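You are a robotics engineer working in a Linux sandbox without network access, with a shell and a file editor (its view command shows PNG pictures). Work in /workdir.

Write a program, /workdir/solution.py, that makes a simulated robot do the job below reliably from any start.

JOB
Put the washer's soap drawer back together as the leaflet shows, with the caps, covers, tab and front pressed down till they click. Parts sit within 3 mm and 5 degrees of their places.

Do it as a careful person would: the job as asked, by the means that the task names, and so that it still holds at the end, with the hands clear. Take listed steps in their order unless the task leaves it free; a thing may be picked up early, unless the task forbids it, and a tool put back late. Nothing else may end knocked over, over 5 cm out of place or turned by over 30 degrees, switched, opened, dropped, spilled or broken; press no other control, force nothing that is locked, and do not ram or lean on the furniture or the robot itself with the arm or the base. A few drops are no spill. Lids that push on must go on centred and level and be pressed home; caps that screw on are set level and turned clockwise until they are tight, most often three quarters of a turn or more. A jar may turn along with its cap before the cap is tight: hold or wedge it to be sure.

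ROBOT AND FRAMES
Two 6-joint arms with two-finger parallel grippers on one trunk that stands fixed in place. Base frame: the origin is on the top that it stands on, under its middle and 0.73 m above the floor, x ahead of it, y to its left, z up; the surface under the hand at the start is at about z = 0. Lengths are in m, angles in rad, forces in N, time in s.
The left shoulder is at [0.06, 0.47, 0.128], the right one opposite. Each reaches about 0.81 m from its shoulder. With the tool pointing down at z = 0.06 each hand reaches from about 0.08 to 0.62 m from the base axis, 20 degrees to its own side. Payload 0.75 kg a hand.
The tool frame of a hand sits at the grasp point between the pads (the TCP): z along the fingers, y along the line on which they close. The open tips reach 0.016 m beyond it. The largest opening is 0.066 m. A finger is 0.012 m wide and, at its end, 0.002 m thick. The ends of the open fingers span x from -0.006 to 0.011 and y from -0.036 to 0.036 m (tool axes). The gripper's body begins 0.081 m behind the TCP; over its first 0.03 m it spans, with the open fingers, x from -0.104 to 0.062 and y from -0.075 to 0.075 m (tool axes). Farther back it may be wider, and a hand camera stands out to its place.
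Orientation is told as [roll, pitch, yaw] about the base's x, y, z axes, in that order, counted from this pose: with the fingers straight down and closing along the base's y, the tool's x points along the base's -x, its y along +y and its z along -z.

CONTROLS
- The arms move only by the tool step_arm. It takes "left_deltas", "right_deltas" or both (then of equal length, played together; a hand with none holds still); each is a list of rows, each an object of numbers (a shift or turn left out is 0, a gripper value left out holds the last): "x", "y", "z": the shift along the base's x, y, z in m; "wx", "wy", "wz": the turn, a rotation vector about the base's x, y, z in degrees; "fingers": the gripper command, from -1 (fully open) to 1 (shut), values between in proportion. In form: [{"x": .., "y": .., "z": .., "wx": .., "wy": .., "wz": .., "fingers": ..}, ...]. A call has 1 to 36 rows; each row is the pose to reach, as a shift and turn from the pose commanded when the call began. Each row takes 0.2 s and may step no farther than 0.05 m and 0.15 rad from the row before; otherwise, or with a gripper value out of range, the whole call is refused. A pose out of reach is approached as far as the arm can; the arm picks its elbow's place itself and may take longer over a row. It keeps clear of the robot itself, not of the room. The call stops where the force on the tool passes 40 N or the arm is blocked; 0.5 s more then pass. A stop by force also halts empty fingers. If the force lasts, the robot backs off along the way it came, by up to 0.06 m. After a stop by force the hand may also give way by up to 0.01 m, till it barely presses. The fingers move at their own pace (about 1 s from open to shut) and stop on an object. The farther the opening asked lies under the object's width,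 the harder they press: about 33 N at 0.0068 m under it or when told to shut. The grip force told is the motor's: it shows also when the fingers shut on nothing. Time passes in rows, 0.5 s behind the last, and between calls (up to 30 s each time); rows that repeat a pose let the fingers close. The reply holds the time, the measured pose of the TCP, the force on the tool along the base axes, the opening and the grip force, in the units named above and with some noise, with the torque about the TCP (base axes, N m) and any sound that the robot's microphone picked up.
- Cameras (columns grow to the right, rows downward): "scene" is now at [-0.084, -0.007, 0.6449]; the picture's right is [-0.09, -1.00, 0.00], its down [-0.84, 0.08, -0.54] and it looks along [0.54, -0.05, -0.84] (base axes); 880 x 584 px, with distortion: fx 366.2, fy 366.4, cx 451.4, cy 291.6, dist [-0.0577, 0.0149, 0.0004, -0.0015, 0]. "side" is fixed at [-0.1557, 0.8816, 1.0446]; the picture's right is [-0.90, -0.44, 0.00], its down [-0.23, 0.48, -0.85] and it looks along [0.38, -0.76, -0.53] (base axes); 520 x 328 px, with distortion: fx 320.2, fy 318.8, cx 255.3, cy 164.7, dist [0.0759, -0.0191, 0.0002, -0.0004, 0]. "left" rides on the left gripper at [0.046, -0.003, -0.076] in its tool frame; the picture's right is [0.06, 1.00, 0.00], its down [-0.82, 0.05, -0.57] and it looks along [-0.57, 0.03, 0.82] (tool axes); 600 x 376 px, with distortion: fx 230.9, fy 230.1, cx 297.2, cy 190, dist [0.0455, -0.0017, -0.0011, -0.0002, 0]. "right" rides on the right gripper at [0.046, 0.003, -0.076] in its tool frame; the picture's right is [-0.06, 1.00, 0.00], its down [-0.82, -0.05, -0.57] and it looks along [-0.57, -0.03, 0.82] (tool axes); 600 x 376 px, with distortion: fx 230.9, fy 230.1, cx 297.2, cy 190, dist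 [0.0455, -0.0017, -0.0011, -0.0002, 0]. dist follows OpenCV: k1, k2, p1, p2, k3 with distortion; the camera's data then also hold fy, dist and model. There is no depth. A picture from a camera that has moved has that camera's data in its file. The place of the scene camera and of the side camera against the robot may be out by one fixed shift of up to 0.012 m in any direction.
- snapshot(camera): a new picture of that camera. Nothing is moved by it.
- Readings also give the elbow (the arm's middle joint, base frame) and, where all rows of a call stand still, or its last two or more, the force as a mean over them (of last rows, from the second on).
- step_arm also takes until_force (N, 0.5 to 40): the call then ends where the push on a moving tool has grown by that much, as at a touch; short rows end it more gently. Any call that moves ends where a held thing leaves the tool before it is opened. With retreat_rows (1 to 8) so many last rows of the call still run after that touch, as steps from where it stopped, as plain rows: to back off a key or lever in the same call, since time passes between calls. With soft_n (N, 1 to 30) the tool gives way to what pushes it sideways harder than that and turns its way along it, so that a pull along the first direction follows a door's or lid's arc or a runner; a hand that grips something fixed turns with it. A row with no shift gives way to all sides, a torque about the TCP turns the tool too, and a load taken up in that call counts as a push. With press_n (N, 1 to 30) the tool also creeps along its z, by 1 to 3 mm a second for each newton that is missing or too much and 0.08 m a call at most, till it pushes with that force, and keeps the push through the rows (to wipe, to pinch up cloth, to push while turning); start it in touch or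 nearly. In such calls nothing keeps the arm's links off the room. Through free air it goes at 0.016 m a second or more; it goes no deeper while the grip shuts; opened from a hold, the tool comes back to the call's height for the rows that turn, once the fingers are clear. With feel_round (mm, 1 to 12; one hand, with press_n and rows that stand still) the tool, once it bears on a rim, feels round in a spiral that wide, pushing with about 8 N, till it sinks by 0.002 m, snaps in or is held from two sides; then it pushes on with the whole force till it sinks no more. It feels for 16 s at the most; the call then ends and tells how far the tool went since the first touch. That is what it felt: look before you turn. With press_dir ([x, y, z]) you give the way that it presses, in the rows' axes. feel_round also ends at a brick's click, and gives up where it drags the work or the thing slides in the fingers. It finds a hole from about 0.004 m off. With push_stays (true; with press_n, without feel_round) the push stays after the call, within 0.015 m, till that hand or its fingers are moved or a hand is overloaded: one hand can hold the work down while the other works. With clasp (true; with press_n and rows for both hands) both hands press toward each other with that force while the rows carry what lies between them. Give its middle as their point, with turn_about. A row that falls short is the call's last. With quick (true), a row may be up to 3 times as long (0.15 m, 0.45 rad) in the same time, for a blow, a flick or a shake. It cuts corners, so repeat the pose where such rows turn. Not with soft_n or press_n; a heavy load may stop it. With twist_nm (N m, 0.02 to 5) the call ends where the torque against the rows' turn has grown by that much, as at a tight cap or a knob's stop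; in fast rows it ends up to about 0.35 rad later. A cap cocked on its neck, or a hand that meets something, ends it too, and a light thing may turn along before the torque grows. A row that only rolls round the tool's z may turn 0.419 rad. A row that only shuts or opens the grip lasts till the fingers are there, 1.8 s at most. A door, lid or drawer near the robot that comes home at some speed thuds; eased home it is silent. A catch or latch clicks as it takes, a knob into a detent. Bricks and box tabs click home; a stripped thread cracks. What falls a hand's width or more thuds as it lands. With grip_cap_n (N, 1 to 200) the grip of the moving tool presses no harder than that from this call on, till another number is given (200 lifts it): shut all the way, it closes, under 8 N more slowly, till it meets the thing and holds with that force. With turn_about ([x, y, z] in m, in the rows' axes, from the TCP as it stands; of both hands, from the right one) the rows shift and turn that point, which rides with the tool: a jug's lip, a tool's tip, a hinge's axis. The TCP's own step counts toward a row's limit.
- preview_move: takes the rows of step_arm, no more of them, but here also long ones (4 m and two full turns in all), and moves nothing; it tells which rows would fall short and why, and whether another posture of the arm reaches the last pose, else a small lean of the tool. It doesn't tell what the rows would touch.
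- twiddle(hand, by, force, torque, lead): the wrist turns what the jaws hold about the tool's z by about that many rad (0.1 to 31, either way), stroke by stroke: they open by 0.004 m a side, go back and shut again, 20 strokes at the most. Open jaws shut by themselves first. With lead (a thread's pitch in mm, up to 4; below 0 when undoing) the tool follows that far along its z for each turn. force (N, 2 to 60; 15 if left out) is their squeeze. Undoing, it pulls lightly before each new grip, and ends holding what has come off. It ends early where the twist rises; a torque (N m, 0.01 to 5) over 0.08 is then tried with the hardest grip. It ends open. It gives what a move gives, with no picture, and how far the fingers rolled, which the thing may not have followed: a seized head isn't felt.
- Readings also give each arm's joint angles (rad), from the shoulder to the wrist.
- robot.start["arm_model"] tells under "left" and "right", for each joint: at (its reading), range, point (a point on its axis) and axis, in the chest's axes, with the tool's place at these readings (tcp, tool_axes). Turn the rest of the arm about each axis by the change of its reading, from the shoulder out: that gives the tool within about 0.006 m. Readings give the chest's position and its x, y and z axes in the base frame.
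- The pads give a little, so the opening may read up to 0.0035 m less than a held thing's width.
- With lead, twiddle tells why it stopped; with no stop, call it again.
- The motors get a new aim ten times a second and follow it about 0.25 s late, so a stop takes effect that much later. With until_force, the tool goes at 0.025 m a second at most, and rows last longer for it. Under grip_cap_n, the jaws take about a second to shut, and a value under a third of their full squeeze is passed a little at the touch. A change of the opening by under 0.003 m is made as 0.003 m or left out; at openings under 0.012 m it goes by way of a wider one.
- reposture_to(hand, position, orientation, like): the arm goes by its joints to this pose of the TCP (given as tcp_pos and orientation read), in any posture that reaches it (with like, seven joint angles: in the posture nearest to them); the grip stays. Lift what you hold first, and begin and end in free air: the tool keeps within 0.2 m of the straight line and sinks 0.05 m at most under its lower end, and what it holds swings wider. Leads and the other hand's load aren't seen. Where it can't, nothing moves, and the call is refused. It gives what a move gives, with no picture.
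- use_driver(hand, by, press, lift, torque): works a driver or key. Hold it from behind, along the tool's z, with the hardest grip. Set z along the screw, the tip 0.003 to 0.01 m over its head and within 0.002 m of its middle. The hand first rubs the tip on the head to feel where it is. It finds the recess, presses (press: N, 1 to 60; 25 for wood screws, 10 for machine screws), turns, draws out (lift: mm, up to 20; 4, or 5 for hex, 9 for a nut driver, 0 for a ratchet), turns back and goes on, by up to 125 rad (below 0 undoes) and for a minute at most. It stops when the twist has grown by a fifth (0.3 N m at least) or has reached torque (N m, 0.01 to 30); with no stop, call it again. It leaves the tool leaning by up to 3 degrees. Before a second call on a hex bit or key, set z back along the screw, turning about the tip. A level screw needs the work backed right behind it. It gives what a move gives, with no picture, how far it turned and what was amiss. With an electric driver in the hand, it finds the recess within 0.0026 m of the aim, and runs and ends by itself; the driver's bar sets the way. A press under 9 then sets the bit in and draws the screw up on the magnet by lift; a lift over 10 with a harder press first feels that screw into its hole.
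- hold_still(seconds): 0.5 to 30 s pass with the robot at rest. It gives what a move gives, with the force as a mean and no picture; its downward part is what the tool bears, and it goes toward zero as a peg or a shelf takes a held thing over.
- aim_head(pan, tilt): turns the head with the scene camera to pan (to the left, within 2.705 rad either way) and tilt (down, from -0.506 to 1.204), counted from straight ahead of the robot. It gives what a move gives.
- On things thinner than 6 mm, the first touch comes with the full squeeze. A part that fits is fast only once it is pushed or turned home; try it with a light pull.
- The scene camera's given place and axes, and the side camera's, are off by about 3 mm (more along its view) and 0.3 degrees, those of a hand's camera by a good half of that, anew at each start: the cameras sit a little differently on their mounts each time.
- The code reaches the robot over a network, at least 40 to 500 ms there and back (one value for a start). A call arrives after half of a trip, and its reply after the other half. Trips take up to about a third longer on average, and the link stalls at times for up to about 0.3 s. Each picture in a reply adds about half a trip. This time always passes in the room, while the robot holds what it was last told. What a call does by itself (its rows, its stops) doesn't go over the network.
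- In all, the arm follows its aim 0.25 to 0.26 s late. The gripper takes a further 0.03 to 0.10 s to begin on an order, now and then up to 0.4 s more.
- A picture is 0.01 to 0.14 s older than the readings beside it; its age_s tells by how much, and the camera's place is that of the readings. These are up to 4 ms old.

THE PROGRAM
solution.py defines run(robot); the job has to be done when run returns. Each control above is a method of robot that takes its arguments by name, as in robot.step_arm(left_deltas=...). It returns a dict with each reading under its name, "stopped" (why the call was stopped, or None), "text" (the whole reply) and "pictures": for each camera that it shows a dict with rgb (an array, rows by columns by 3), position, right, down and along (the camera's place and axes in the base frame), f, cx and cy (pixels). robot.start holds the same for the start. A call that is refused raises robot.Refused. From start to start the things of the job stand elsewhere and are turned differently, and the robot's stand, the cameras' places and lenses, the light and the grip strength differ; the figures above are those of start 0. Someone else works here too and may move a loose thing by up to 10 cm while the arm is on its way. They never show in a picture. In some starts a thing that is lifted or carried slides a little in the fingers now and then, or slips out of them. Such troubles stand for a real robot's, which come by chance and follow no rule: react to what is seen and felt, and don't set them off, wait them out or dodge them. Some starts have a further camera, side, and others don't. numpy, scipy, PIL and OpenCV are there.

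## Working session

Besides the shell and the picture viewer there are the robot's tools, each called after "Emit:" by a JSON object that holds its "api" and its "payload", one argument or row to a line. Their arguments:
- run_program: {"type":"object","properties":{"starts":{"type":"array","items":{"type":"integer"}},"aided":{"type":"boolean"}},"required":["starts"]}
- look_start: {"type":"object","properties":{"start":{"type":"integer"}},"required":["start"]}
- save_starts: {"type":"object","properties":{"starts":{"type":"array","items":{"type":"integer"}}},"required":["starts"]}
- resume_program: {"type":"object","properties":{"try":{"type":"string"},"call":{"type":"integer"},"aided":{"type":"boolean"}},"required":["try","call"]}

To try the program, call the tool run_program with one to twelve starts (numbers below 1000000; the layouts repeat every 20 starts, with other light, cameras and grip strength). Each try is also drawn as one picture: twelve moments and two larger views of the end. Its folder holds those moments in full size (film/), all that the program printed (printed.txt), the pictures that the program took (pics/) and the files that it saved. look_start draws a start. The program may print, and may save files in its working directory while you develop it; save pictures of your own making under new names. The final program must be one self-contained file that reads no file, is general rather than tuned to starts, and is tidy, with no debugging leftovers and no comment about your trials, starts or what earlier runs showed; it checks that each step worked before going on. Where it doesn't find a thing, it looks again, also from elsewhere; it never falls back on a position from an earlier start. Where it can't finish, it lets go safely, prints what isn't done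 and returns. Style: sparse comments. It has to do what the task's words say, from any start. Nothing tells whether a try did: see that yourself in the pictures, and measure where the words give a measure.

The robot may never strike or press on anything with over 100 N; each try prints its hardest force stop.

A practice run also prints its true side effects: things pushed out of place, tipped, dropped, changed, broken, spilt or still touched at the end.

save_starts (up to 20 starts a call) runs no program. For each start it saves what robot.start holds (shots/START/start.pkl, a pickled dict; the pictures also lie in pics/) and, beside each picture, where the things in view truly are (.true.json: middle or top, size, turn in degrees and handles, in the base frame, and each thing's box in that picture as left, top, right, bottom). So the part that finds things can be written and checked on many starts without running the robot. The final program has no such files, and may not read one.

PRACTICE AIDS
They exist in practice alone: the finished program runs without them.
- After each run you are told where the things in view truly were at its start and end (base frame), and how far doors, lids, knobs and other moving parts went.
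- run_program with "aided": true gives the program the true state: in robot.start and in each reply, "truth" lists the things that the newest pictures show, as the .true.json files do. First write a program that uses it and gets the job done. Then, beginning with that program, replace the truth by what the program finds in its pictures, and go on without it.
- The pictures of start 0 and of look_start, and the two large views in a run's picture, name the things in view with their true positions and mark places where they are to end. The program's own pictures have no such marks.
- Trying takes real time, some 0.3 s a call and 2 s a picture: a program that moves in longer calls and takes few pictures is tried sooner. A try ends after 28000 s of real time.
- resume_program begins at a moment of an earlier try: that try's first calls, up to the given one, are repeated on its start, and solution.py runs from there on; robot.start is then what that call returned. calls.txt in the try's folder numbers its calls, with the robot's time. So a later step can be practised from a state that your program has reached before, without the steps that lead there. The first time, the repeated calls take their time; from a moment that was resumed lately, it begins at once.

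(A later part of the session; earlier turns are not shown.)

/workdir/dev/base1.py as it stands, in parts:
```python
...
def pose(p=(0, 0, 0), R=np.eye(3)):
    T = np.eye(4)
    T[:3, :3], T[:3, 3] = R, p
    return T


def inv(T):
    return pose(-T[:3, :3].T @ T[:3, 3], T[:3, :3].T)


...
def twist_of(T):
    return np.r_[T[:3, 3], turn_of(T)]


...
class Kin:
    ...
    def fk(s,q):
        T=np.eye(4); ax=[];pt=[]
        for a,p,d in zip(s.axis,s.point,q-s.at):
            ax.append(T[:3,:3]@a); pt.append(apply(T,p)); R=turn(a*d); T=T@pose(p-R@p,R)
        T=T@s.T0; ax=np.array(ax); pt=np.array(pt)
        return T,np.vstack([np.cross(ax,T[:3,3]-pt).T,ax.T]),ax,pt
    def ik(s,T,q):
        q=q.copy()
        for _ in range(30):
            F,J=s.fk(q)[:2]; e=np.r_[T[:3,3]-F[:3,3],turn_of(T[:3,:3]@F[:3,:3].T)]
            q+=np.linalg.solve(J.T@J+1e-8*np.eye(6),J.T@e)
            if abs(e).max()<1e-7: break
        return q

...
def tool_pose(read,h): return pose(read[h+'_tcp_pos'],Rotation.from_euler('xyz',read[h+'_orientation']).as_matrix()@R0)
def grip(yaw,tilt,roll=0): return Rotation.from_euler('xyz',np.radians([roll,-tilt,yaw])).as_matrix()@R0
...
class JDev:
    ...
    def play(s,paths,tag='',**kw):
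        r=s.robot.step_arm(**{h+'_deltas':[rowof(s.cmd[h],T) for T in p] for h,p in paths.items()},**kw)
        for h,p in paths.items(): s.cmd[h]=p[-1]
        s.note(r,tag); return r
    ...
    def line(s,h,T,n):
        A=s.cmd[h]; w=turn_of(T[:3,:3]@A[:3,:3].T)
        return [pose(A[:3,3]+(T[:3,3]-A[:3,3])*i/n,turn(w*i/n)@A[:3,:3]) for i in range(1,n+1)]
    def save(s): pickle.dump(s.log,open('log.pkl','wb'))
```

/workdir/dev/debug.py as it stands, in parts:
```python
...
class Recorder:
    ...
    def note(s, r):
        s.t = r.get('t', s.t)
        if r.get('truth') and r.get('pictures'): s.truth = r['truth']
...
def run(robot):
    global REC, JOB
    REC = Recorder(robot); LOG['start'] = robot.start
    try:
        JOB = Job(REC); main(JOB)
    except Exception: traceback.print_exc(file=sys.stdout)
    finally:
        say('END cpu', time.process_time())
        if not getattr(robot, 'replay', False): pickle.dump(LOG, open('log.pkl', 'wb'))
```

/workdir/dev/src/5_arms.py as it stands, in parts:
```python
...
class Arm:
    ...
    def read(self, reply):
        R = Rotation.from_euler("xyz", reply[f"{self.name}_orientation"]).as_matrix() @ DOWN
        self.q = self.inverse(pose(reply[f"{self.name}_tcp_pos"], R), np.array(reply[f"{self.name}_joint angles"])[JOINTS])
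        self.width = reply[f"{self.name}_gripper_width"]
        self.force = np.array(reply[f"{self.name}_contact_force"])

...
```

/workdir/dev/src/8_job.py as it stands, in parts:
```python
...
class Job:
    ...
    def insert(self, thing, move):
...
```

```bash
cd /workdir; cut -c1-230 runs/007_start7/printed.txt | sed -n '176,$p' | grep -v "  move " 
```

```text
[139 311s]     fingers right 0 -> 17.2
[141 313s]   track right long cap (softener) ok 29/1.00/7 29/1.00/7  at [167.8 -21.5  50.6] up 1.00 yaw 75 err [ 0.8 -2.5 -0.4]
[141 313s] INSERT long cap (softener)
[144 326s]   track left tub ok 934/0.94/257 932/0.93/259  [375.6 -66.8  29.2] err [-0.4 -3.8  0.2]
[144 326s]   track left long cap (softener) ok 22/0.76/6 25/0.86/6  seat [ 1.2  0.4 50.3] [-0.3 -0.7 -0.4] err [-0.2 -2.7  1.5]
[145 326s]   track right tub FAIL 126/0.28/36 310/0.67/83 JUMP [375.6 -66.8  29.2] err [-0.4 -3.8  0.2]
[145 326s]   track right long cap (softener) ok 28/1.00/6 28/1.00/7  seat [ 2.1  1.4 49.7] [-0.  -1.1 -0.4] err [ 0.5 -1.8  0.9]
[151 335s]   track left tub ok 915/0.91/257 909/0.91/257  [375.7 -66.7  29.2] err [-0.3 -3.7  0.2]
[151 335s]   track left long cap (softener) FAIL 11/0.50/3 14/0.67/4  seat [-0.6  0.2 45.8] [ 0.  -0.1  0. ] err [ 1.2 -1.9  2. ]
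[152 335s]   track right tub FAIL 280/0.65/77 279/0.65/78  [375.7 -66.7  29.2] err [-0.3 -3.7  0.2]
[152 335s]   track right long cap (softener) ok 22/0.79/5 30/1.00/7 JUMP seat [-1.1  0.2 44.6] [-0.1 -0.2  0. ] err [ 0.7 -1.9  0.8]
[165 359s]     PUSH right 3 [ 379.4 -126.1   80.4] miss [0.7 0.8 0.7] 0.5deg F [0.  1.1 3. ] w 17.2 seat [ 1.   1.  35.7] [ 0.3 -0.4 -0.3]
[166 361s]     PUSH right 4 [ 379.3 -125.4   72.5] miss [0.6 1.5 1.8] 0.7deg F [1.1 2.1 2. ] w 17.2 seat [ 0.7  1.9 27.8] [ 0.6 -0.3 -0.2]
[167 363s]     PUSH right 6 [ 379.2 -125.9   59.1] miss [0.4 1.  0.4] 0.5deg F [2.1 0.7 2.3] w 17.2 seat [ 0.7  1.1 14.4] [ 0.3 -0.5 -0. ]
[168 365s]     PUSH right 5 [ 378.8 -125.9   49.5] miss [0.  1.  2.8] 0.7deg F [ 0.5 -0.2  5.9] w 17.2 seat [0.3 1.5 4.8] [ 0.6 -0.3 -0.2]
[169 367s]     PUSH right 4 [ 379.3 -125.5   49.3] miss [0.5 1.4 6.7] 0.9deg F [-1.1 -0.5 13.2] w 17.2 seat [1.  1.9 4.6] [ 0.7 -0.6  0. ]
[170 369s]     fingers right 30 -> 27.6
[172 371s]   track left tub ok 744/0.74/206 916/0.91/257 JUMP [373.8 -69.1  29.1] err [-0.2 -4.1  0.1]
[172 371s]   track left long cap (softener) FAIL 15/0.94/4 16/1.00/4  seat [3.3 4.3 4.7] [ 0.7 -0.7  0.4] err [2.6 0.5 0.9]
[172 371s] PRESS long cap (softener)
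[181 393s]     PUSH right 1 [ 379.5 -122.    65.2] miss [1.3 2.  3.8] 0.7deg F [ 0.2 -2.5 10.2] w 0.0 
[182 395s]     PUSH right 1 [ 379.7 -122.1   65.1] miss [1.6 1.8 8.8] 1.1deg F [-1.2 -0.4 15.5] w 0.0 
[183 396s]   ROBOT ['heard: snap']
[183 396s]     PUSH right 1 [ 379.3 -122.3   64.5] miss [ 1.2  1.7 13.2] 1.4deg F [-3.7 -4.  15.8] w 0.0 
[184 397s]     PUSH right 1 [ 379.5 -122.2   64.5] miss [ 1.3  1.8 18.1] 1.5deg F [-4.8 -4.1 22.6] w 0.0 
[185 399s]     PUSH right 1 [ 379.5 -122.3   64.5] miss [ 1.4  1.7 23.2] 2.0deg F [-5.9 -7.6 30.3] w 0.0 
[186 401s]     PUSH right 4 [ 378.3 -124.3   98.1] miss [ 0.2 -0.3  2.7] 0.2deg F [-0.5 -0.4 -1.7] w 0.0 
[187 401s]   track left tub FAIL 0/0.00/0 0/0.00/0  [373.8 -69.1  29.1] err [-0.2 -4.1  0.1]
[187 401s]   track left long cap (softener) FAIL 0/0.00/0 0/0.00/0  seat [3.3 4.3 4.7] [ 0.7 -0.7  0.4] err [ 2.6 -0.5  1.9]
[187 401s] PLAN softener cover left table cost 0.3 pick yaw -0 lean 2; goal yaw -1 lean 0 cpu 38
[189 406s]   track left softener cover ok 132/1.00/36 132/1.00/37  at [408.  133.5  22.3] up 1.00 yaw -0 err [ 3.  -3.5  1.3]
[189 406s] PICK softener cover
[197 419s]   track left softener cover ok 84/1.00/23 84/1.00/23  at [408.1 133.6  22. ] up 1.00 yaw -0 err [ 3.1 -3.4  1. ]
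[205 433s]     fingers left 0 -> 10.8
[207 436s]   track left softener cover ok 59/0.98/16 60/0.96/16  at [407.9 134.   54.5] up 1.00 yaw -1 err [ 2.9 -4.   0.5]
[207 436s] SET_DOWN softener cover
[210 445s]   track left softener cover ok 60/0.98/15 61/1.00/16  at [167.5 -17.6  44.6] up 1.00 yaw -1 err [1.5 0.4 0.6]
[212 449s]     PUSH left 4 [182.8 -16.1  29.9] miss [2.8 1.2 2.5] 0.7deg F [-0.1  1.8  4.2] w 10.8 at [172.3 -15.6  13.9] up 1.00 yaw -0
[213 451s]     fingers left 22 -> 21.8
[214 453s] PLAN softener cover right seat cost 0.3 pick yaw -0 lean 0; goal yaw -1 lean 0 cpu 38
[217 463s]   track right softener cover ok 127/1.00/36 127/1.00/36  at [171.7 -17.4  13. ] up 1.00 yaw -0 err [ 1.7 -1.4  0. ]
[217 463s] PICK softener cover
[222 471s]   track right softener cover ok 83/1.00/23 84/1.00/23  at [171.8 -17.5  13. ] up 1.00 yaw -0 err [ 1.8 -1.5  0. ]
[229 484s]     fingers right 0 -> 10.8
[231 486s]   track right softener cover ok 57/1.00/15 57/1.00/15  at [170.2 -18.4  46.2] up 1.00 yaw -1 err [ 1.2 -2.4  0.2]
[231 486s] INSERT softener cover
[234 497s]   track left tub ok 791/0.91/222 793/0.91/222  [374.6 -68.6  29.1] err [ 0.6 -3.6  0.1]
[234 497s]   track left softener cover ok 211/0.90/53 218/0.92/55  seat [ 0.7 -0.2 21.1] [0.7 0.6 0.1] err [ 1.  -1.8  1.4]
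[235 497s]   track right tub FAIL 168/0.60/45 169/0.60/46  [374.9 -68.5  29.2] err [ 0.9 -3.5  0.2]
[235 497s]   track right softener cover ok 56/1.00/15 56/0.98/15  seat [ 0.2 -0.1 21. ] [ 0.7  0.5 -0. ] err [ 0.5 -1.6  1.3]
[238 501s]   track left tub ok 777/0.91/217 780/0.91/217  [375.  -68.3  29.2] err [ 1.  -3.3  0.2]
[238 501s]   track left softener cover ok 222/0.93/55 225/0.94/56  seat [-0.  -1.  15.7] [ 0.   0.1 -0.2] err [ 1.2 -2.1  1. ]
[239 501s]   track right tub FAIL 155/0.59/39 155/0.59/40  [375.  -68.2  29.2] err [ 1.  -3.2  0.2]
[239 501s]   track right softener cover ok 58/1.00/15 56/1.00/15  seat [-0.2 -0.5 15.7] [ 0.   0.1 -0.2] err [ 1.1 -1.7  1. ]
[244 511s]     PUSH right 3 [ 348.8 -128.    83.6] miss [-0.2  0.2  0.5] 0.2deg F [2.1 1.6 0.4] w 10.8 seat [-0.2  0.3  5.5] [ 0.2 -0.1 -0.1]
[245 513s]     PUSH right 4 [ 349.3 -127.7   81.1] miss [0.3 0.5 5. ] 0.5deg F [-1.7 -0.4  9.3] w 10.8 seat [0.4 0.6 2.9] [ 0.3 -0.3  0.2]
[246 514s]     fingers right 22 -> 21.6
[248 516s]   track left tub ok 764/0.91/214 768/0.91/215  [374.9 -68.4  29.2] err [ 0.9 -2.4  0.2]
[248 516s]   track left softener cover ok 185/0.89/49 186/0.91/50  seat [-0.1 -0.3  2.8] [ 0.6 -0.   0. ] err [ 1.  -2.7  1.1]
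[248 516s] PRESS softener cover
[254 529s]     PUSH right 1 [ 344.9 -126.7   94.7] miss [2.1 0.4 4.2] 0.8deg F [ 0.5  0.9 11.2] w 0.0 
[255 530s]     PUSH right 1 [ 345.1 -126.6   94.7] miss [2.3 0.5 9.1] 1.0deg F [ 0.5 -2.6 15.6] w 0.0 
[256 532s]   ROBOT ['heard: snap']
[256 532s]     PUSH right 1 [ 344.7 -126.7   93.7] miss [ 2.   0.5 13.1] 1.2deg F [-3.4 -3.9 19.2] w 0.0 
[257 533s]     PUSH right 1 [ 344.9 -127.    93.7] miss [ 2.2  0.2 18.1] 1.6deg F [-4.7 -5.9 25.9] w 0.0 
[258 534s]     PUSH right 1 [ 344.8 -126.8   93.6] miss [ 2.   0.4 23.1] 1.6deg F [-7.4 -8.3 31.9] w 0.0 
[259 536s]     PUSH right 4 [ 341.2 -123.8  127.2] miss [-1.5  3.3  2.6] 0.9deg F [-0.7 -0.6 -1.9] w 0.0 
[260 536s]   track left tub ok 767/0.91/212 766/0.91/212  [374.9 -68.5  29.2] err [ 0.9 -2.5  0.2]
[260 536s]   track left softener cover ok 126/0.88/35 132/0.90/38  seat [-0.1 -0.5  2.3] [ 0.7 -0.1  0. ] err [ 1.1 -3.   1.6]
[260 536s] PLAN bleach cover left table cost 0.3 pick yaw -0 lean 2; goal yaw -1 lean 0 cpu 40
[262 544s]   track left bleach cover ok 117/1.00/32 119/1.00/32  at [409.2 230.1  21.2] up 1.00 yaw -0 err [ 4.2 -2.9  0.2]
[262 544s] PICK bleach cover
[270 557s]   track left bleach cover ok 87/1.00/22 86/1.00/22  at [409.3 229.9  21.1] up 1.00 yaw -0 err [ 4.3 -3.1  0.1]
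[273 563s]     fingers left 0 -> 10.8
[275 565s]   track left bleach cover ok 56/0.98/14 61/1.00/14  at [408.6 232.   54.5] up 1.00 yaw -1 err [ 4.6 -3.  -0.5]
[275 565s] SET_DOWN bleach cover
[278 574s]   track left bleach cover ok 56/1.00/14 58/1.00/14  at [169.4 -17.8  42.4] up 1.00 yaw -1 err [2.4 0.2 0.4]
[280 578s]     PUSH left 3 [180.3 -16.4  29.9] miss [-1.2  0.1  2.8] 0.7deg F [-1.6  2.6  3.7] w 10.8 at [169.4 -15.9  14.2] up 1.00 yaw -1
[281 580s]     fingers left 22 -> 21.8
[282 582s] PLAN bleach cover right seat cost 0.3 pick yaw -1 lean 0; goal yaw -1 lean 0 cpu 41
[285 592s]   track right bleach cover ok 117/1.00/32 117/1.00/32  at [168.7 -17.9  13. ] up 1.00 yaw -1 err [ 1.7 -1.9 -0. ]
[285 592s] PICK bleach cover
[291 601s]   track right bleach cover ok 74/1.00/19 72/1.00/19  at [168.7 -17.8  13. ] up 1.00 yaw -1 err [ 1.7 -1.8 -0. ]
[299 616s]     fingers right 0 -> 0.0
[299 616s] TROUBLE the hand missed the bleach cover
Traceback (most recent call last):
  File "solution.py", line 1360, in run
    JOB = Job(REC); main(JOB)
                    ~~~~^^^^^
  File "solution.py", line 1355, in main
    def main(job): job.run()
                   ~~~~~~~^^
  File "solution.py", line 1286, in run
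    self.fit_part(thing)
    ~~~~~~~~~~~~~^^^^^^^
  File "solution.py", line 1275, in fit_part
    self.pick(thing, move)
    ~~~~~~~~~^^^^^^^^^^^^^
  File "solution.py", line 1327, in g
    r = f(*a, **k)
  File "solution.py", line 1198, in pick
    raise Trouble(f"the hand missed the {thing.name}")
<run_path>.Trouble: the hand missed the bleach cover
[299 616s] END cpu 41.246605879
```

```bash
cd /workdir; python3 - <<'E'
import pickle
L=pickle.load(open('runs/007_start7/log.pkl','rb'))
c=L['calls'][96]
print(c[0], c[2].keys()); print(c[2]['text'])
print(L['start']['truth'])
print(L['start']['arm_model'])
E
```

```text
Traceback (most recent call last):
  File "<stdin>", line 2, in <module>
FileNotFoundError: [Errno 2] No such file or directory: 'runs/007_start7/log.pkl'
```

```bash
cd /workdir; ls runs runs/007_start7 runs/007_start3; find . -name "log.pkl" | xargs ls -la; head -20 runs/007_start7/calls.txt
```

```text
runs:
002_start2
003_start3
004_start3
005_start12
005_start3
005_start7
006_start3
006_start7
007_start3
007_start7

runs/007_start3:
calls.txt
film
film.png
pics
printed.txt
solution.py

runs/007_start7:
calls.txt
film
film.png
pics
printed.txt
solution.py
-rw-r--r-- 1 agent agent  8338090 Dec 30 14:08 ./runs/002_start2/log.pkl
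-rw-r--r-- 1 agent agent 38498163 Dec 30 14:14 ./runs/003_start3/log.pkl
-rw-r--r-- 1 agent agent 47293426 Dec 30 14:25 ./runs/004_start3/log.pkl
-rw-r--r-- 1 agent agent   106874 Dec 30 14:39 ./runs/006_start3/log.pkl
-rw-r--r-- 1 agent agent   106874 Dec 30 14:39 ./runs/006_start7/log.pkl
1 1.3 s aim_head
2 5.5 s step_arm
3 9.1 s step_arm
4 9.3 s snapshot
5 17.8 s snapshot
6 44.6 s step_arm
7 44.9 s snapshot
8 48.4 s step_arm
9 48.6 s snapshot
10 54.5 s step_arm
11 54.7 s snapshot
12 61.0 s step_arm
13 65.0 s step_arm
14 65.2 s snapshot
15 69.2 s step_arm
16 69.4 s snapshot
17 75.8 s step_arm
18 76.1 s snapshot
19 82.3 s step_arm
20 82.6 s snapshot
```

```bash
cd /workdir; cat dev/e3.py; cat dev/t9.py; cat runs/006_start3/printed.txt | cut -c1-200 | head -130
```

```text
def run(robot):
    D=JDev(robot); H=D.H
    home={'left':pose([0.36,0.16,0.14],grip(0,10)),'right':pose([0.39,-0.12,0.14],grip(0,10))}
    D.play({h:D.line(h,home[h],10) for h in H})
    q0={h:D.K[h].ik(home[h],D.q[h]) for h in H}
    sg=np.array([1,1,-1,1,1,1.])
    def J(vals,tag): D.play({h:[D.K[h].fk(q0[h]+sg*v/1000)[0] for v in vals] for h in H},tag)
    J([-15,-30],'pre'); 
    for v in list(range(-27,31,3))+list(range(27,-31,-3)): J([v],'s3')
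    for v in list(range(-20,31,10))+list(range(20,-31,-10))+list(range(-20,31,10)): J([v],'s10')
    for t in (1,1,2,4,8): D.note(robot.hold_still(seconds=t),'wait')
    for e in (0,0,0,1,2,3,4,5):
        J([0,-40],'back'); J([-30+e,-20+e,-10+e,e],'app')
    for e in (0,0,2,4):
        J([0,-40],'back'); J([e],'fast')
    for e,s in ((0,1),(0,-1),(2,1),(4,1),(6,-1)):
        J([e+s*a*(-1)**i for i,a in enumerate([20,30,27,24,21,18,16,14,12,10,8,0])],'deg1')
    for e,s in ((0,1),(0,-1),(2,1),(4,1)):
        J([e+s*a*(-1)**i for i,a in enumerate([30,25,21,18,15,12,9,6,0]) for _ in (0,1)],'deg2')

    D.save()
from tools import *
L=pickle.load(open('/workdir/runs/004_start3/log.pkl','rb'))[0]
I=(48,45,46,47); V=[View(L[i]['pic']) for i in I]; W=[L[i]['read']['right_gripper_width'] for i in I]
mount=twist([.001,.0003,.0022,0,0,0])
for v,i in zip(V,I): v.T=inv(tool_pose(L[i]['read'],'right'))@v.T@mount
print(V[0].T)
pts=dict(A=(1,[(333,362),(394,359),None,(456,354)]),B=(1,[(338,328),(396,325),None,None]),C=(1,[(135,283),(298,276),(350,272),(425,268)]),D=(1,[None,(155,297),(228,292),(297,288)]),
 F=(1,[(140,200),(282,196),(348,193),(425,188)]),G=(1,[(308,305),(378,303),None,(451,296)]),cyl=(1,[None,(128,150),(254,145),(380,140)]),
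 A2=(-1,[(575,347),(517,351),(486,353),(456,354)]),B2=(-1,[(567,318),(512,320),None,None]),C2=(-1,[(800,250),(650,258),(575,262),(505,265)]),F2=(-1,[(760,172),(635,180),None,None]),D2=(-1,[None,(765,264),(690,268),(620,274)]),cyl2=(-1,[None,(796,130),(680,130),(558,135)]))
for k,(s,uv) in pts.items():
    print(k,tri([(v,pose((0,s*w/2,0)),(p[0]/1.5,p[1]/1.5)) for v,w,p in zip(V,W,uv) if p]))
```

```bash
cd /workdir; cat dev/base1.py; python3 - <<'E'
import pickle, numpy as np
np.set_printoptions(precision=1, suppress=True, linewidth=220)
L=pickle.load(open('runs/006_start3/log.pkl','rb'))
print(type(L), len(L)); 
print(L[0][3] if isinstance(L,tuple) else L[3])
E
```

```text
import cv2
import numpy as np
from scipy.spatial.transform import Rotation

MM = 0.001
X, Y, Z = np.eye(3)


# ---------------------------------------------------------------- poses

def pose(p=(0, 0, 0), R=np.eye(3)):
    T = np.eye(4)
    T[:3, :3], T[:3, 3] = R, p
    return T


def inv(T):
    return pose(-T[:3, :3].T @ T[:3, 3], T[:3, :3].T)


def turn(v):
    return Rotation.from_rotvec(v).as_matrix()


def turn_of(R):
    return Rotation.from_matrix(R[:3, :3]).as_rotvec()


def twist(d):
    return pose(d[:3], turn(d[3:]))


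def twist_of(T):
    return np.r_[T[:3, 3], turn_of(T)]


def apply(T, P):
    return np.asarray(P) @ T[:3, :3].T + T[:3, 3]


def unit(v):
    return v / (np.linalg.norm(v, axis=-1, keepdims=True) + 1e-12)


def flat(x, y, z, yaw=0.0):
    return pose((x, y, z), turn(yaw * Z))


def yaw_of(T):
    return np.arctan2(T[1, 0] - T[0, 1], T[0, 0] + T[1, 1])



class Kin:
    def __init__(s,model,chest):
        k=[0,1,3,4,5,6]
        s.at=np.array(model['at'])[k]; s.axis=unit(np.array(model['axis'],float)[k]); s.point=np.array(model['point'])[k]+chest
        u,_,vt=np.linalg.svd(np.array(model['tool_axes']).T); s.T0=pose(np.array(model['tcp'])+chest,u@vt)
    def fk(s,q):
        T=np.eye(4); ax=[];pt=[]
        for a,p,d in zip(s.axis,s.point,q-s.at):
            ax.append(T[:3,:3]@a); pt.append(apply(T,p)); R=turn(a*d); T=T@pose(p-R@p,R)
        T=T@s.T0; ax=np.array(ax); pt=np.array(pt)
        return T,np.vstack([np.cross(ax,T[:3,3]-pt).T,ax.T]),ax,pt
    def ik(s,T,q):
        q=q.copy()
        for _ in range(30):
            F,J=s.fk(q)[:2]; e=np.r_[T[:3,3]-F[:3,3],turn_of(T[:3,:3]@F[:3,:3].T)]
            q+=np.linalg.solve(J.T@J+1e-8*np.eye(6),J.T@e)
            if abs(e).max()<1e-7: break
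        return q

import pickle
R0=np.diag([-1.,1,-1]); JI=[0,1,3,4,5,6]
def tool_pose(read,h): return pose(read[h+'_tcp_pos'],Rotation.from_euler('xyz',read[h+'_orientation']).as_matrix()@R0)
def grip(yaw,tilt,roll=0): return Rotation.from_euler('xyz',np.radians([roll,-tilt,yaw])).as_matrix()@R0
def rowof(T0,T):
    d=T[:3,3]-T0[:3,3]; w=np.degrees(turn_of(T[:3,:3]@T0[:3,:3].T))
    return dict(zip(('x','y','z','wx','wy','wz'),map(float,np.r_[d,w])))
class JDev:
    def __init__(s,robot):
        s.robot=robot; st=robot.start; s.H=('left','right')
        s.K={h:Kin(st['arm_model'][h],np.array([0,0,0.128])) for h in s.H}
        s.cmd={h:tool_pose(st,h) for h in s.H}; s.q={h:np.array(st[h+'_joint angles'])[JI] for h in s.H}; s.log=[]
    def play(s,paths,tag='',**kw):
        r=s.robot.step_arm(**{h+'_deltas':[rowof(s.cmd[h],T) for T in p] for h,p in paths.items()},**kw)
        for h,p in paths.items(): s.cmd[h]=p[-1]
        s.note(r,tag); return r
    def note(s,r,tag):
        s.T={h:tool_pose(r,h) for h in s.H}
        for h in s.H: s.q[h]=s.K[h].ik(s.T[h],np.array(r[h+'_joint angles'])[JI])
        s.save(); s.log.append((tag,r['t'],{h:(s.K[h].ik(s.cmd[h],s.q[h]),s.q[h].copy(),s.cmd[h],s.T[h],r[h+'_contact_force'],r[h+'_ft_torque']) for h in s.H}))
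    def line(s,h,T,n):
        A=s.cmd[h]; w=turn_of(T[:3,:3]@A[:3,:3].T)
        return [pose(A[:3,3]+(T[:3,3]-A[:3,3])*i/n,turn(w*i/n)@A[:3,:3]) for i in range(1,n+1)]
    def save(s): pickle.dump(s.log,open('log.pkl','wb'))
<class 'list'> 98
('s3', 5.7, {'left': (array([ 0.8,  0.2,  1.6, -0.2,  1.2,  0.9]), array([ 0.8,  0.2,  1.7, -0.2,  1.2,  0.9]), array([[-1. ,  0. ,  0.2,  0.4],
       [ 0. ,  1. , -0. ,  0.2],
       [-0.2,  0. , -1. ,  0.1],
       [ 0. ,  0. ,  0. ,  1. ]]), array([[-1. ,  0. ,  0.2,  0.4],
       [ 0. ,  1. , -0. ,  0.2],
       [-0.2,  0. , -1. ,  0.1],
       [ 0. ,  0. ,  0. ,  1. ]]), [0.9, -1.2, 1.0], [0.01, 0.03, -0.01]), 'right': (array([ 0.8,  0.3,  1.4, -0.2,  1.3,  0.9]), array([ 0.8,  0.3,  1.4, -0.2,  1.3,  0.9]), array([[-1. , -0. ,  0.2,  0.4],
       [-0. ,  1. , -0. , -0.1],
       [-0.2, -0. , -1. ,  0.1],
       [ 0. ,  0. ,  0. ,  1. ]]), array([[-1. , -0. ,  0.2,  0.4],
       [-0. ,  1. , -0. , -0.1],
       [-0.2, -0. , -1. ,  0.1],
       [ 0. ,  0. ,  0. ,  1. ]]), [0.2, 0.3, -0.8], [-0.04, -0.06, 0.03])})
```

```bash
cd /workdir; python3 - <<'E'
import pickle, numpy as np
np.set_printoptions(precision=1, suppress=True, linewidth=220)
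L=pickle.load(open('runs/006_start3/log.pkl','rb'))
last=None
for tag,t,d in L[1:98]:
    if tag=='back': continue
    c,q,C,T,F,M=d['right']
    print(f'{tag:5s}{t:6.1f}', 'cmd-q',(c-q)*1000, 'dq', (q-last)*1000 if last is not None else '', 'pos',(C[:3,3]-T[:3,3])*1000)
    last=q
E
```

```text
pre     3.8 cmd-q [ -2.4 -11.2  -8.8  -5.9   1.7  -2.1] dq  pos [ 2.8 -0.3  8.3]
s3      4.8 cmd-q [  0.8  -7.9 -12.   -2.9   4.5   1.1] dq [-0.1 -0.3  0.2  0.   0.1 -0.2] pos [1.5 1.4 7.6]
s3      5.7 cmd-q [  3.4  -6.4 -12.5  -1.7   2.2   3.5] dq [ 0.4  1.5 -2.5  1.8  5.3  0.6] pos [0.8 2.9 7.1]
s3      6.7 cmd-q [  6.2  -3.2 -15.3   0.7   4.1   5.5] dq [ 0.2 -0.2 -0.1  0.7  1.2  0.9] pos [-0.2  4.4  6.3]
s3      7.6 cmd-q [  6.    0.6 -19.4   0.7   4.4   7.3] dq [ 3.1 -0.8  1.1  3.   2.6  1.2] pos [0.5 5.1 5.8]
s3      8.7 cmd-q [  4.2   3.6 -21.4   4.2   5.7   5.6] dq [ 4.8  0.  -1.1 -0.5  1.8  4.8] pos [0.8 5.1 4.9]
s3      9.6 cmd-q [  6.2   7.8 -24.3   0.6   7.1   9.8] dq [ 1.  -1.3 -0.1  6.6  1.6 -1.2] pos [1.  5.7 3.8]
s3     10.6 cmd-q [  5.8   9.9 -26.4   4.    9.7   9.3] dq [ 3.4  1.  -0.8 -0.4  0.3  3.5] pos [0.6 6.  3.4]
s3     11.6 cmd-q [  7.2  13.  -22.7  -3.1   6.2  11.8] dq [ 1.6 -0.1 -6.8 10.1  6.5  0.5] pos [1.  5.4 1. ]
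s3     12.5 cmd-q [  6.6  14.7 -24.   -0.6   9.4  13.4] dq [ 3.6  1.3 -1.6  0.5 -0.2  1.4] pos [0.7 5.3 0.4]
s3     13.4 cmd-q [  6.2  13.6 -24.5   0.9   7.9   6.4] dq [ 3.4  4.1 -2.5  1.5  4.5 10. ] pos [0.8 5.7 1.1]
s3     14.4 cmd-q [  3.1  13.6 -24.4   2.9   8.6   3.7] dq [ 6.1  3.  -3.1  1.   2.2  5.7] pos [1.4 4.8 1. ]
s3     15.3 cmd-q [  5.5  13.4 -25.3   1.5  10.1   5.2] dq [ 0.6  3.2 -2.1  4.4  1.6  1.5] pos [0.8 5.3 1.3]
s3     16.3 cmd-q [  6.6  10.9 -21.8   0.9   5.1   7.5] dq [ 1.9  5.5 -6.5  3.6  8.   0.7] pos [0.5 5.7 1.5]
s3     17.2 cmd-q [  2.9  11.  -23.6   4.8   8.7   7.4] dq [ 6.7  3.  -1.2 -1.  -0.6  3.1] pos [1.  4.7 1.9]
s3     18.2 cmd-q [  4.5  12.5 -24.2  -0.6   9.8   7.5] dq [ 1.4  1.5 -2.3  8.5  1.9  2.9] pos [1.2 4.6 1.5]
s3     19.1 cmd-q [  6.8  12.  -21.7  -2.7   5.7  11.4] dq [ 0.7  3.5 -5.5  5.1  7.1 -0.9] pos [0.8 5.2 1. ]
s3     20.1 cmd-q [  3.3  14.7 -26.    0.8   9.6   8.6] dq [ 6.5  0.3  1.3 -0.5 -0.9  5.7] pos [1.7 4.8 0.9]
s3     21.1 cmd-q [  4.   11.  -21.5   2.8   4.7   4.8] dq [ 2.3  6.7 -7.5  1.   7.9  6.8] pos [1.  5.1 1.3]
s3     22.0 cmd-q [  3.3  14.4 -24.4   5.    8.3   3.3] dq [ 3.8 -0.4 -0.1  0.9 -0.6  4.4] pos [1.  5.1 0.5]
s3     23.0 cmd-q [  3.3  12.9 -22.2   5.3   5.7   4.2] dq [ 3.   4.6 -5.2  2.7  5.6  2.1] pos [0.8 5.2 0.6]
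s3     23.9 cmd-q [ -0.6   9.9 -18.    2.3   1.3   0.4] dq [ 0.9 -0.1 -1.2 -0.   1.4  0.8] pos [2.6 3.4 0.8]
s3     24.8 cmd-q [ -3.1   6.3 -13.9  -3.8   6.9  -1.2] dq [-0.5  0.6 -1.1  3.2 -8.6 -1.3] pos [3.1 0.2 1.3]
s3     25.8 cmd-q [ -3.5   2.9 -10.2  -5.6   2.1  -3.9] dq [-2.6  0.4 -0.7 -1.2  1.8 -0.3] pos [ 3.5 -0.1  1.9]
s3     26.8 cmd-q [ -5.2   0.3 -10.6  -4.8   8.8  -0. ] dq [-1.3 -0.4  3.4 -3.9 -9.7 -6.9] pos [ 3.2 -1.6  3.1]
s3     27.7 cmd-q [-2.6 -3.3 -7.  -7.   4.8  2.3] dq [-5.6  0.6 -0.6 -0.8  1.  -5.3] pos [ 2.5 -1.1  3.9]
s3     28.7 cmd-q [-5.3 -5.9 -9.2 -4.2  7.7  0.5] dq [-0.4 -0.4  5.2 -5.9 -5.8 -1.2] pos [ 3.  -1.7  5.7]
s3     29.6 cmd-q [-4.9 -8.4 -9.7 -5.4  3.9 -3. ] dq [-3.3 -0.6  3.5 -1.8  0.8  0.5] pos [ 3.6 -1.   7.1]
s3     30.6 cmd-q [ -2.7 -10.6  -8.1  -8.8   2.2  -0.8] dq [-5.2 -0.7  1.5  0.4 -1.4 -5.2] pos [ 3.3 -0.8  7.8]
s3     31.5 cmd-q [ -5.2  -9.2 -13.5  -5.4   8.5  -2.7] dq [-0.5 -4.4  8.4 -6.4 -9.3 -1.2] pos [ 3.7 -1.1  8.7]
s3     32.5 cmd-q [ -3.5 -12.  -11.   -8.4   5.7  -6. ] dq [-4.7 -0.3  0.4 -0.  -0.1  0.3] pos [ 3.5 -1.   9.3]
s3     33.4 cmd-q [ -5.2  -9.  -15.5  -6.   12.4  -2.6] dq [-1.3 -5.9  7.5 -5.3 -9.8 -6.4] pos [ 3.7 -1.5  9.1]
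s3     34.4 cmd-q [ -0.8 -11.  -11.3  -9.9   8.3   2.3] dq [-7.4 -1.  -1.1  0.9  1.2 -7.8] pos [ 2.5 -0.7  9. ]
s3     35.4 cmd-q [ -3.8 -14.   -8.4   0.    4.4  -1.6] dq [ -0.    0.    0.1 -12.9   0.9   0.8] pos [ 2.  -0.4  9.3]
s3     36.3 cmd-q [ -3.7 -12.9  -8.5  -3.7   2.9  -2.2] dq [-3.  -4.1  3.1  0.8 -1.5 -2.4] pos [ 2.8 -0.6  8.9]
s3     37.2 cmd-q [ -4.  -11.2 -10.9  -2.9   7.2  -1.8] dq [-2.8 -4.7  5.5 -3.9 -7.4 -3.4] pos [ 2.6 -0.8  8.8]
s3     38.2 cmd-q [ -2.8 -13.8  -7.8  -5.    2.8  -0.9] dq [-4.2 -0.4 -0.1 -0.8  1.4 -3.9] pos [ 2.5 -0.6  9.2]
s3     39.1 cmd-q [ -6.2 -10.9  -8.6  -2.2   5.1  -4.8] dq [ 0.4 -5.9  3.8 -5.8 -5.3  0.9] pos [ 3.1 -1.6  7.9]
s3     40.1 cmd-q [ -6.7 -12.7  -7.7  -4.4   3.6  -7.7] dq [-2.5 -1.3  2.1 -0.8 -1.5 -0.1] pos [ 3.6 -2.   8.6]
s3     41.0 cmd-q [ -4.9 -13.4  -7.6  -8.    1.9  -6. ] dq [-4.8 -2.3  2.9  0.5 -1.3 -4.7] pos [ 3.7 -1.6  9. ]
s3     42.0 cmd-q [ -3.3 -10.6 -11.3  -7.8   9.    0.2] dq [ -4.6  -5.7   6.8  -3.2 -10.1  -9.2] pos [ 2.9 -1.5  8.7]
s10    43.0 cmd-q [  4.   -0.5 -16.2   2.7   2.    8.3] dq [ 2.7 -0.1 -5.1 -0.5 17.   2. ] pos [0.7 4.4 5.3]
s10    43.9 cmd-q [  1.8  10.6 -18.6   0.2   3.   13.3] dq [12.2 -1.1 -7.6 12.5  9.   4.9] pos [2.1 3.8 0.8]
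s10    44.9 cmd-q [  2.7   9.1 -15.7   1.1  -0.1   6.4] dq [  9.1  11.5 -12.8   9.1  13.1  16.9] pos [1.5 4.1 0.6]
s10    45.8 cmd-q [  0.5  13.7 -22.8   3.6   7.    8.2] dq [12.2  5.4 -3.   7.5  2.9  8.2] pos [2.1 4.  0.4]
s10    46.8 cmd-q [  3.7  17.3 -31.8   0.9  13.8   7.4] dq [ 6.8  6.4 -1.  12.7  3.2 10.8] pos [2.  5.4 1.4]
s10    47.7 cmd-q [  4.   15.  -28.   -1.   10.8  13.1] dq [  9.7  12.3 -13.9  11.9  13.    4.3] pos [1.8 5.  1.4]
s10    48.7 cmd-q [ -7.2   3.3 -13.9  -4.    1.    0.3] dq [ 1.2  1.7 -4.1 -7.  -0.2  2.8] pos [ 5.3 -0.2  2.8]
s10    49.6 cmd-q [-7.2 -6.7 -8.9 -0.6  2.6 -4. ] dq [-10.    0.1   5.  -13.4 -11.6  -5.7] pos [ 3.7 -1.1  6. ]
s10    50.6 cmd-q [ -3.4 -10.2 -13.2  -5.1   8.6  -6.9] dq [-13.8  -6.6  14.3  -5.5 -16.   -7.1] pos [ 3.  -0.6  9. ]
s10    51.5 cmd-q [ -2.4 -11.7  -9.6  -8.8   5.2  -0.8] dq [-11.   -8.4   6.4  -6.3  -6.6 -16.2] pos [ 3.  -0.9  8.8]
s10    52.5 cmd-q [ -3.4 -11.2  -9.8  -7.5   3.9   3.6] dq [ -9.  -10.5  10.2 -11.3  -8.8 -14.3] pos [ 3.3 -0.9  8.6]
s10    53.4 cmd-q [ -5.  -10.3 -10.7  -5.9   7.3  -3.8] dq [ -8.4 -10.9  10.9 -11.6 -13.3  -2.6] pos [ 3.3 -1.7  8.3]
s10    54.4 cmd-q [  4.2   1.4 -24.   -4.1  12.7   4.8] dq [ 0.8 -1.7  3.3  8.2  4.6  1.4] pos [1.6 3.5 6.8]
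s10    55.3 cmd-q [  6.8  12.3 -31.4  -4.2  14.9  12.1] dq [ 7.4 -0.9 -2.6 10.1  7.7  2.7] pos [1.7 5.5 3.9]
s10    56.3 cmd-q [  3.9  13.4 -25.4   2.5   8.6   4.5] dq [ 12.8   8.9 -16.    3.2  16.4  17.6] pos [1.4 5.2 1.4]
s10    57.2 cmd-q [  4.8  10.8 -19.9   2.4   3.7   8.8] dq [  9.1  12.7 -15.5  10.1  14.9   5.7] pos [0.7 5.2 1. ]
s10    58.2 cmd-q [  2.   15.2 -27.8   5.1  11.5   7.7] dq [12.8  5.6 -2.2  7.3  2.2 11.1] pos [1.6 4.9 1.1]
s10    59.1 cmd-q [  4.2  16.7 -29.3  -0.2  12.9   8.1] dq [ 7.9  8.5 -8.4 15.3  8.7  9.6] pos [1.6 5.1 1. ]
wait   60.9 cmd-q [  3.   13.4 -23.6  -0.6   7.6   7.3] dq [ 1.2  3.3 -5.7  0.4  5.3  0.8] pos [1.8 4.4 0.9]
wait   62.6 cmd-q [  2.6  12.6 -22.1  -0.6   6.8   7. ] dq [ 0.4  0.8 -1.5 -0.   0.8  0.3] pos [1.8 4.1 0.8]
wait   65.4 cmd-q [  1.2  12.6 -22.    1.2   7.7   5.2] dq [ 1.4 -0.  -0.1 -1.8 -0.9  1.8] pos [1.9 3.7 0.7]
wait   70.1 cmd-q [  1.4  12.5 -21.4  -0.1   8.9   5.7] dq [-0.2  0.2 -0.6  1.3 -1.2 -0.5] pos [1.8 3.3 0.6]
wait   78.9 cmd-q [  1.2  11.  -18.8  -0.1   7.7   5.7] dq [ 0.2  1.5 -2.6  0.   1.2  0.1] pos [1.6 2.9 0.5]
app    81.6 cmd-q [  6.1  13.8 -25.4  -4.1  11.2  14.5] dq [-34.9 -32.9  36.6 -26.  -33.5 -38.9] pos [1.3 4.7 1.3]
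app    84.3 cmd-q [  6.4  17.5 -28.3  -1.1  11.6   8.2] dq [-0.3 -3.7  3.  -3.  -0.4  6.4] pos [1.2 5.7 0.4]
app    87.0 cmd-q [  4.7  13.3 -22.8   1.7   7.1  11.8] dq [ 1.7  4.3 -5.5 -2.7  4.6 -3.6] pos [1.  5.1 0.7]
app    89.7 cmd-q [  3.9  11.3 -22.3   1.1   6.7   6.3] dq [ 1.9  2.9 -1.5  1.6  1.4  6.5] pos [1.3 4.7 1.5]
app    92.4 cmd-q [  3.3  14.3 -26.2   6.3  10.    9.4] dq [ 1.5 -2.   2.8 -4.2 -2.3 -2.1] pos [1.  5.4 1.1]
app    95.2 cmd-q [  5.4  15.1 -29.9  -0.2  13.3   7.3] dq [-1.   0.2  2.7  7.5 -2.4  3.1] pos [1.4 5.5 2. ]
app    98.0 cmd-q [  4.3  10.3 -21.2   1.8   4.4   5.5] dq [ 2.1  5.8 -9.7 -1.  10.   2.8] pos [1.2 5.1 1.7]
app   100.8 cmd-q [  4.3  12.9 -23.2   1.9   9.    5.8] dq [ 1.  -1.6  1.   0.9 -3.6  0.7] pos [0.9 4.7 1. ]
fast  103.0 cmd-q [  1.5  17.4 -32.    0.6  12.1  10.2] dq [-2.2 -9.5 13.8 -3.7 -8.1 -9.4] pos [3.2 4.9 1.6]
fast  105.2 cmd-q [  5.3  12.5 -28.1  -2.1  13.1  14.6] dq [-3.8  4.8 -3.9  2.7 -0.9 -4.4] pos [1.5 4.9 2.7]
fast  107.3 cmd-q [  1.6  16.5 -32.    1.1  16.8   8.7] dq [ 5.7 -2.   1.9 -1.2 -1.7  7.9] pos [2.5 4.3 1.9]
fast  109.4 cmd-q [  2.2  14.  -26.1   3.   12.2   7.8] dq [ 1.4  4.6 -7.9  0.1  6.6  2.9] pos [1.6 4.3 1.3]
deg1  112.5 cmd-q [  0.1   0.2 -12.5  -2.5   5.2   1.2] dq [-1.9  9.7 -9.6  1.5  3.   2.6] pos [1.7 1.3 3.8]
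deg1  115.8 cmd-q [  2.1  -5.1 -15.7   1.2   9.7   3.9] dq [-2.   5.4  3.2 -3.7 -4.5 -2.8] pos [0.4 2.3 7.2]
deg1  118.9 cmd-q [  1.6   1.9 -19.5  -6.1   6.7   3.6] dq [ 2.6 -5.   1.8  9.3  5.   2.4] pos [2.7 2.5 5.3]
deg1  122.1 cmd-q [ -1.3  -1.2 -17.3  -3.1   6.7   0.4] dq [ 4.9  5.  -4.2 -1.   2.   5.2] pos [2.9 1.5 6. ]
deg1  125.2 cmd-q [  1.3   0.  -16.8  -1.8   9.4   4.3] dq [-0.6  0.8 -2.5  0.7 -0.7 -2. ] pos [1.4 1.9 5.1]
deg2  129.6 cmd-q [  1.3   3.7 -17.2   0.2   8.1   4.4] dq [-6.1 -9.7  6.4 -8.  -4.7 -6.1] pos [1.3 2.5 3.5]
deg2  134.0 cmd-q [  0.5   0.7 -18.2  -5.9   3.5  -0.1] dq [0.8 3.  1.  6.1 4.6 4.5] pos [3.2 2.4 5.5]
deg2  138.3 cmd-q [  1.1   1.  -17.6   1.6   9.2   2. ] dq [ 1.4  1.7 -2.6 -5.5 -3.7 -0.1] pos [1.1 2.5 4.9]
deg2  142.7 cmd-q [  1.7  -0.  -20.6  -1.7   4.1   2.7] dq [1.4 3.  1.  5.4 7.1 1.3] pos [2.5 3.7 6.5]
```

```bash
cd /workdir/dev; cat > /tmp/a.py <<'E'
import pickle, numpy as np, sys
sys.path.insert(0,'/workdir/dev')
exec(open('/workdir/dev/base1.py').read())
np.set_printoptions(precision=2, suppress=True, linewidth=220)
L,calls=pickle.load(open('/workdir/runs/004_start3/log.pkl','rb'))
st=pickle.load(open('/workdir/shots/3/start.pkl','rb'))
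print(type(calls),len(calls), L[0].keys())
print({k:v for k,v in L[5]['read'].items() if k not in('text','pictures','truth')})
print({k:v for k,v in L[5]['pic'].items() if k not in('rgb',)})
K={h:Kin(st['arm_model'][h],np.array([0,0,0.128])) for h in ('left','right')}
E=[];M=[]
for l in L:
    r=l['read']; 
    for h in ('left','right'):
        T=tool_pose(r,h); q=np.array(r[h+'_joint angles'])[JI]
        E.append((h,twist_of(inv(K[h].fk(q)[0])@T)*1000, (K[h].ik(T,q)-q)*1000))
for h in ('left','right'):
    A=np.array([e[1] for e in E if e[0]==h]); print(h,A.mean(0),A.std(0))
    A=np.array([e[2] for e in E if e[0]==h]); print(h,A.mean(0),A.std(0))
E
python3 /tmp/a.py
```

```text
<class 'list'> 92 dict_keys(['cam', 'tag', 'pic', 'read', 'truth'])
{'stopped': None, 't': 19.6, 'left_tcp_pos': [0.2491, 0.3302, 0.2259], 'left_orientation': [-0.011, 0.0, 0.003], 'left_contact_force': [0.7, -0.8, 0.4], 'left_mean force': [0.69, -0.94, 0.24], 'left_ft_torque': [-0.01, 0.0, 0.04], 'left_gripper_width': 0.0659, 'left_gripper_force': 0.0, 'left_joint angles': [0.63, -0.414, 0.0, 1.988, 0.009, 1.562, 0.632], 'left_elbow': [0.007, 0.5088, 0.4268], 'right_tcp_pos': [0.3549, -0.1176, 0.135], 'right_orientation': [0.171, -0.126, 1.178], 'right_contact_force': [2.7, 3.5, -0.3], 'right_mean force': [2.64, 3.3, 0.01], 'right_ft_torque': [-0.05, 0.01, -0.07], 'right_gripper_width': 0.0659, 'right_gripper_force': 0.1, 'right_joint angles': [0.785, 0.333, 0.0, 1.443, 0.213, 1.319, -0.454], 'right_elbow': [0.169, -0.361, 0.392], "right joints allow a turn about the tool's z of": [3.491, -2.443], 'chest position': [0.0001, 0.0001, 0.1281], 'chest axes': [[1.0, 0.0, 0.0], [0.0, 1.0, 0.0], [0.0, 0.0, 1.0]], 'head pan, tilt': [-0.01, 0.995]}
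{'position': array([ 0.34, -0.17,  0.2 ]), 'right': array([-0.89,  0.41,  0.18]), 'down': array([0.42, 0.63, 0.66]), 'along': array([ 0.16,  0.66, -0.73]), 'f': 230.9, 'cx': 297.2, 'cy': 190.0, 'fy': 230.1, 'dist': array([ 0.05, -0.  , -0.  , -0.  ,  0.  ]), 'model': 'radial', 'age_s': 0.027}
left [ 0.23  0.1  -0.2   1.12 -0.22  0.58] [0.12 0.1  0.22 0.89 0.6  0.79]
left [-0.43 -1.39  0.42  0.78  0.14 -1.01] [0.59 0.77 0.62 0.6  0.53 0.86]
right [-0.   -0.04  0.01  0.14 -0.05  0.1 ] [0.28 0.26 0.34 1.15 0.96 1.06]
right [ 0.04 -0.09  0.3  -0.11 -0.19  0.21] [0.69 0.86 1.06 1.01 1.14 1.17]
```

```bash
cd /workdir/dev; cat > e4.py <<'E'
def run(robot):
    D=JDev(robot); H=D.H
    home={'left':pose([0.36,0.16,0.14],grip(0,10)),'right':pose([0.37,-0.10,0.14],grip(0,0))}
    D.play({h:D.line(h,home[h],10) for h in H})
    q0={h:D.K[h].ik(home[h],D.q[h]) for h in H}
    def J(vals,tag): D.play({h:[D.K[h].fk(q0[h]+np.array(v)/1000)[0] for v in vals] for h in H},tag)
    def P(vals,tag,**kw): D.play({h:[pose(home[h][:3,3]+np.array(v)/1000,home[h][:3,:3]) for v in vals] for h in H},tag,**kw)
    for i in range(6): P([(0,0,0)],'zero1')
    for i in range(6): P([(0,0,0)]*4,'zero4')
    for i in range(5): D.note(robot.hold_still(seconds=0.5),'still')
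    for i in range(6): P([(0,0,0.01*i)],'tiny')
    for i in range(16): J([(0,0,0,0,i,0)],'pitch')
    for i in range(16): J([(0,0,0,i,15,0)],'fore')
    for i in range(24): P([(0,0,-0.7*i)],'z')
    for i in range(12): P([(0.7*i,0,-16.1)]*3,'x3')
    for i in range(12): P([(7.7,0.7*i,-16.1)]*3,'y3')
    for i in range(8):
        P([(0,0,20),(0,0,20)],'back'); P([(0,0,15),(0,0,10),(0,0,6),(0,0,3),(0,0,1),(0,0,0),(0,0,0)],'app')
    for i in range(8):
        P([(0,0,20),(0,0,20)],'back'); P([(0,0,0)],'slow',until_force=20)
    D.save()
E
cat base1.py e4.py > ../solution.py; sed -i "s/if not getattr(robot, 'replay', False): pickle/if not CFG.get('replay'): pickle/" debug.py
```

```text
(no output)
```

Emit:
{"api": "run_program", "payload": {
  "starts": [3],
  "aided": true
}}

```text
start 3: the program ran to its end; ended at 164 s after 136 calls; force stops 0; side effects: none; picture: runs/008_start3/film.png
truly, at the start (base frame, m): soap drawer tub middle [0.375, -0.065, 0.029], turned -90.0 degrees; flow gate middle [0.394, -0.38, 0.044], turned -91.0 degrees; flow gate middle [0.347, -0.379, 0.044], turned -91.0 degrees; liquid soap cup middle [0.327, -0.264, 0.045], turned -91.0 degrees; long siphon cap middle [0.287, 0.238, 0.029], turned -88.0 degrees; bleach cover middle [0.4, 0.231, 0.021], turned -88.0 degrees; long siphon cap middle [0.289, 0.178, 0.029], turned -88.0 degrees; softener cover middle [0.404, 0.135, 0.021], turned -88.0 degrees; short siphon cap middle [0.292, 0.118, 0.026], turned -88.0 degrees; release tab middle [0.289, -0.379, 0.024], turned -91.0 degrees; drawer front panel middle [0.456, -0.325, 0.049], turned -91.0 degrees; small drying mat middle [0.367, 0.181, 0.004], turned -88.0 degrees; ribbed drying mat middle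 [0.371, -0.325, 0.012], turned -91.0 degrees; soap drawer leaflet middle [0.629, -0.081, 0.133], turned -93.0 degrees
truly, at the end (base frame, m): soap drawer tub middle [0.375, -0.065, 0.029], turned -90.0 degrees; flow gate middle [0.394, -0.38, 0.044], turned -91.0 degrees; flow gate middle [0.347, -0.379, 0.044], turned -91.0 degrees; liquid soap cup middle [0.327, -0.264, 0.045], turned -91.0 degrees; long siphon cap middle [0.287, 0.238, 0.029], turned -88.0 degrees; bleach cover middle [0.4, 0.231, 0.021], turned -88.0 degrees; long siphon cap middle [0.289, 0.178, 0.029], turned -88.0 degrees; softener cover middle [0.404, 0.135, 0.021], turned -88.0 degrees; short siphon cap middle [0.292, 0.118, 0.026], turned -88.0 degrees; release tab middle [0.289, -0.379, 0.024], turned -91.0 degrees; drawer front panel middle [0.456, -0.325, 0.049], turned -91.0 degrees; small drying mat middle [0.367, 0.181, 0.004], turned -88.0 degrees; soap drawer leaflet middle [0.629, -0.081, 0.133], turned -93.0 degrees; ribbed drying mat middle [0.371, -0.325, 0.012], turned -91.0 degrees
```

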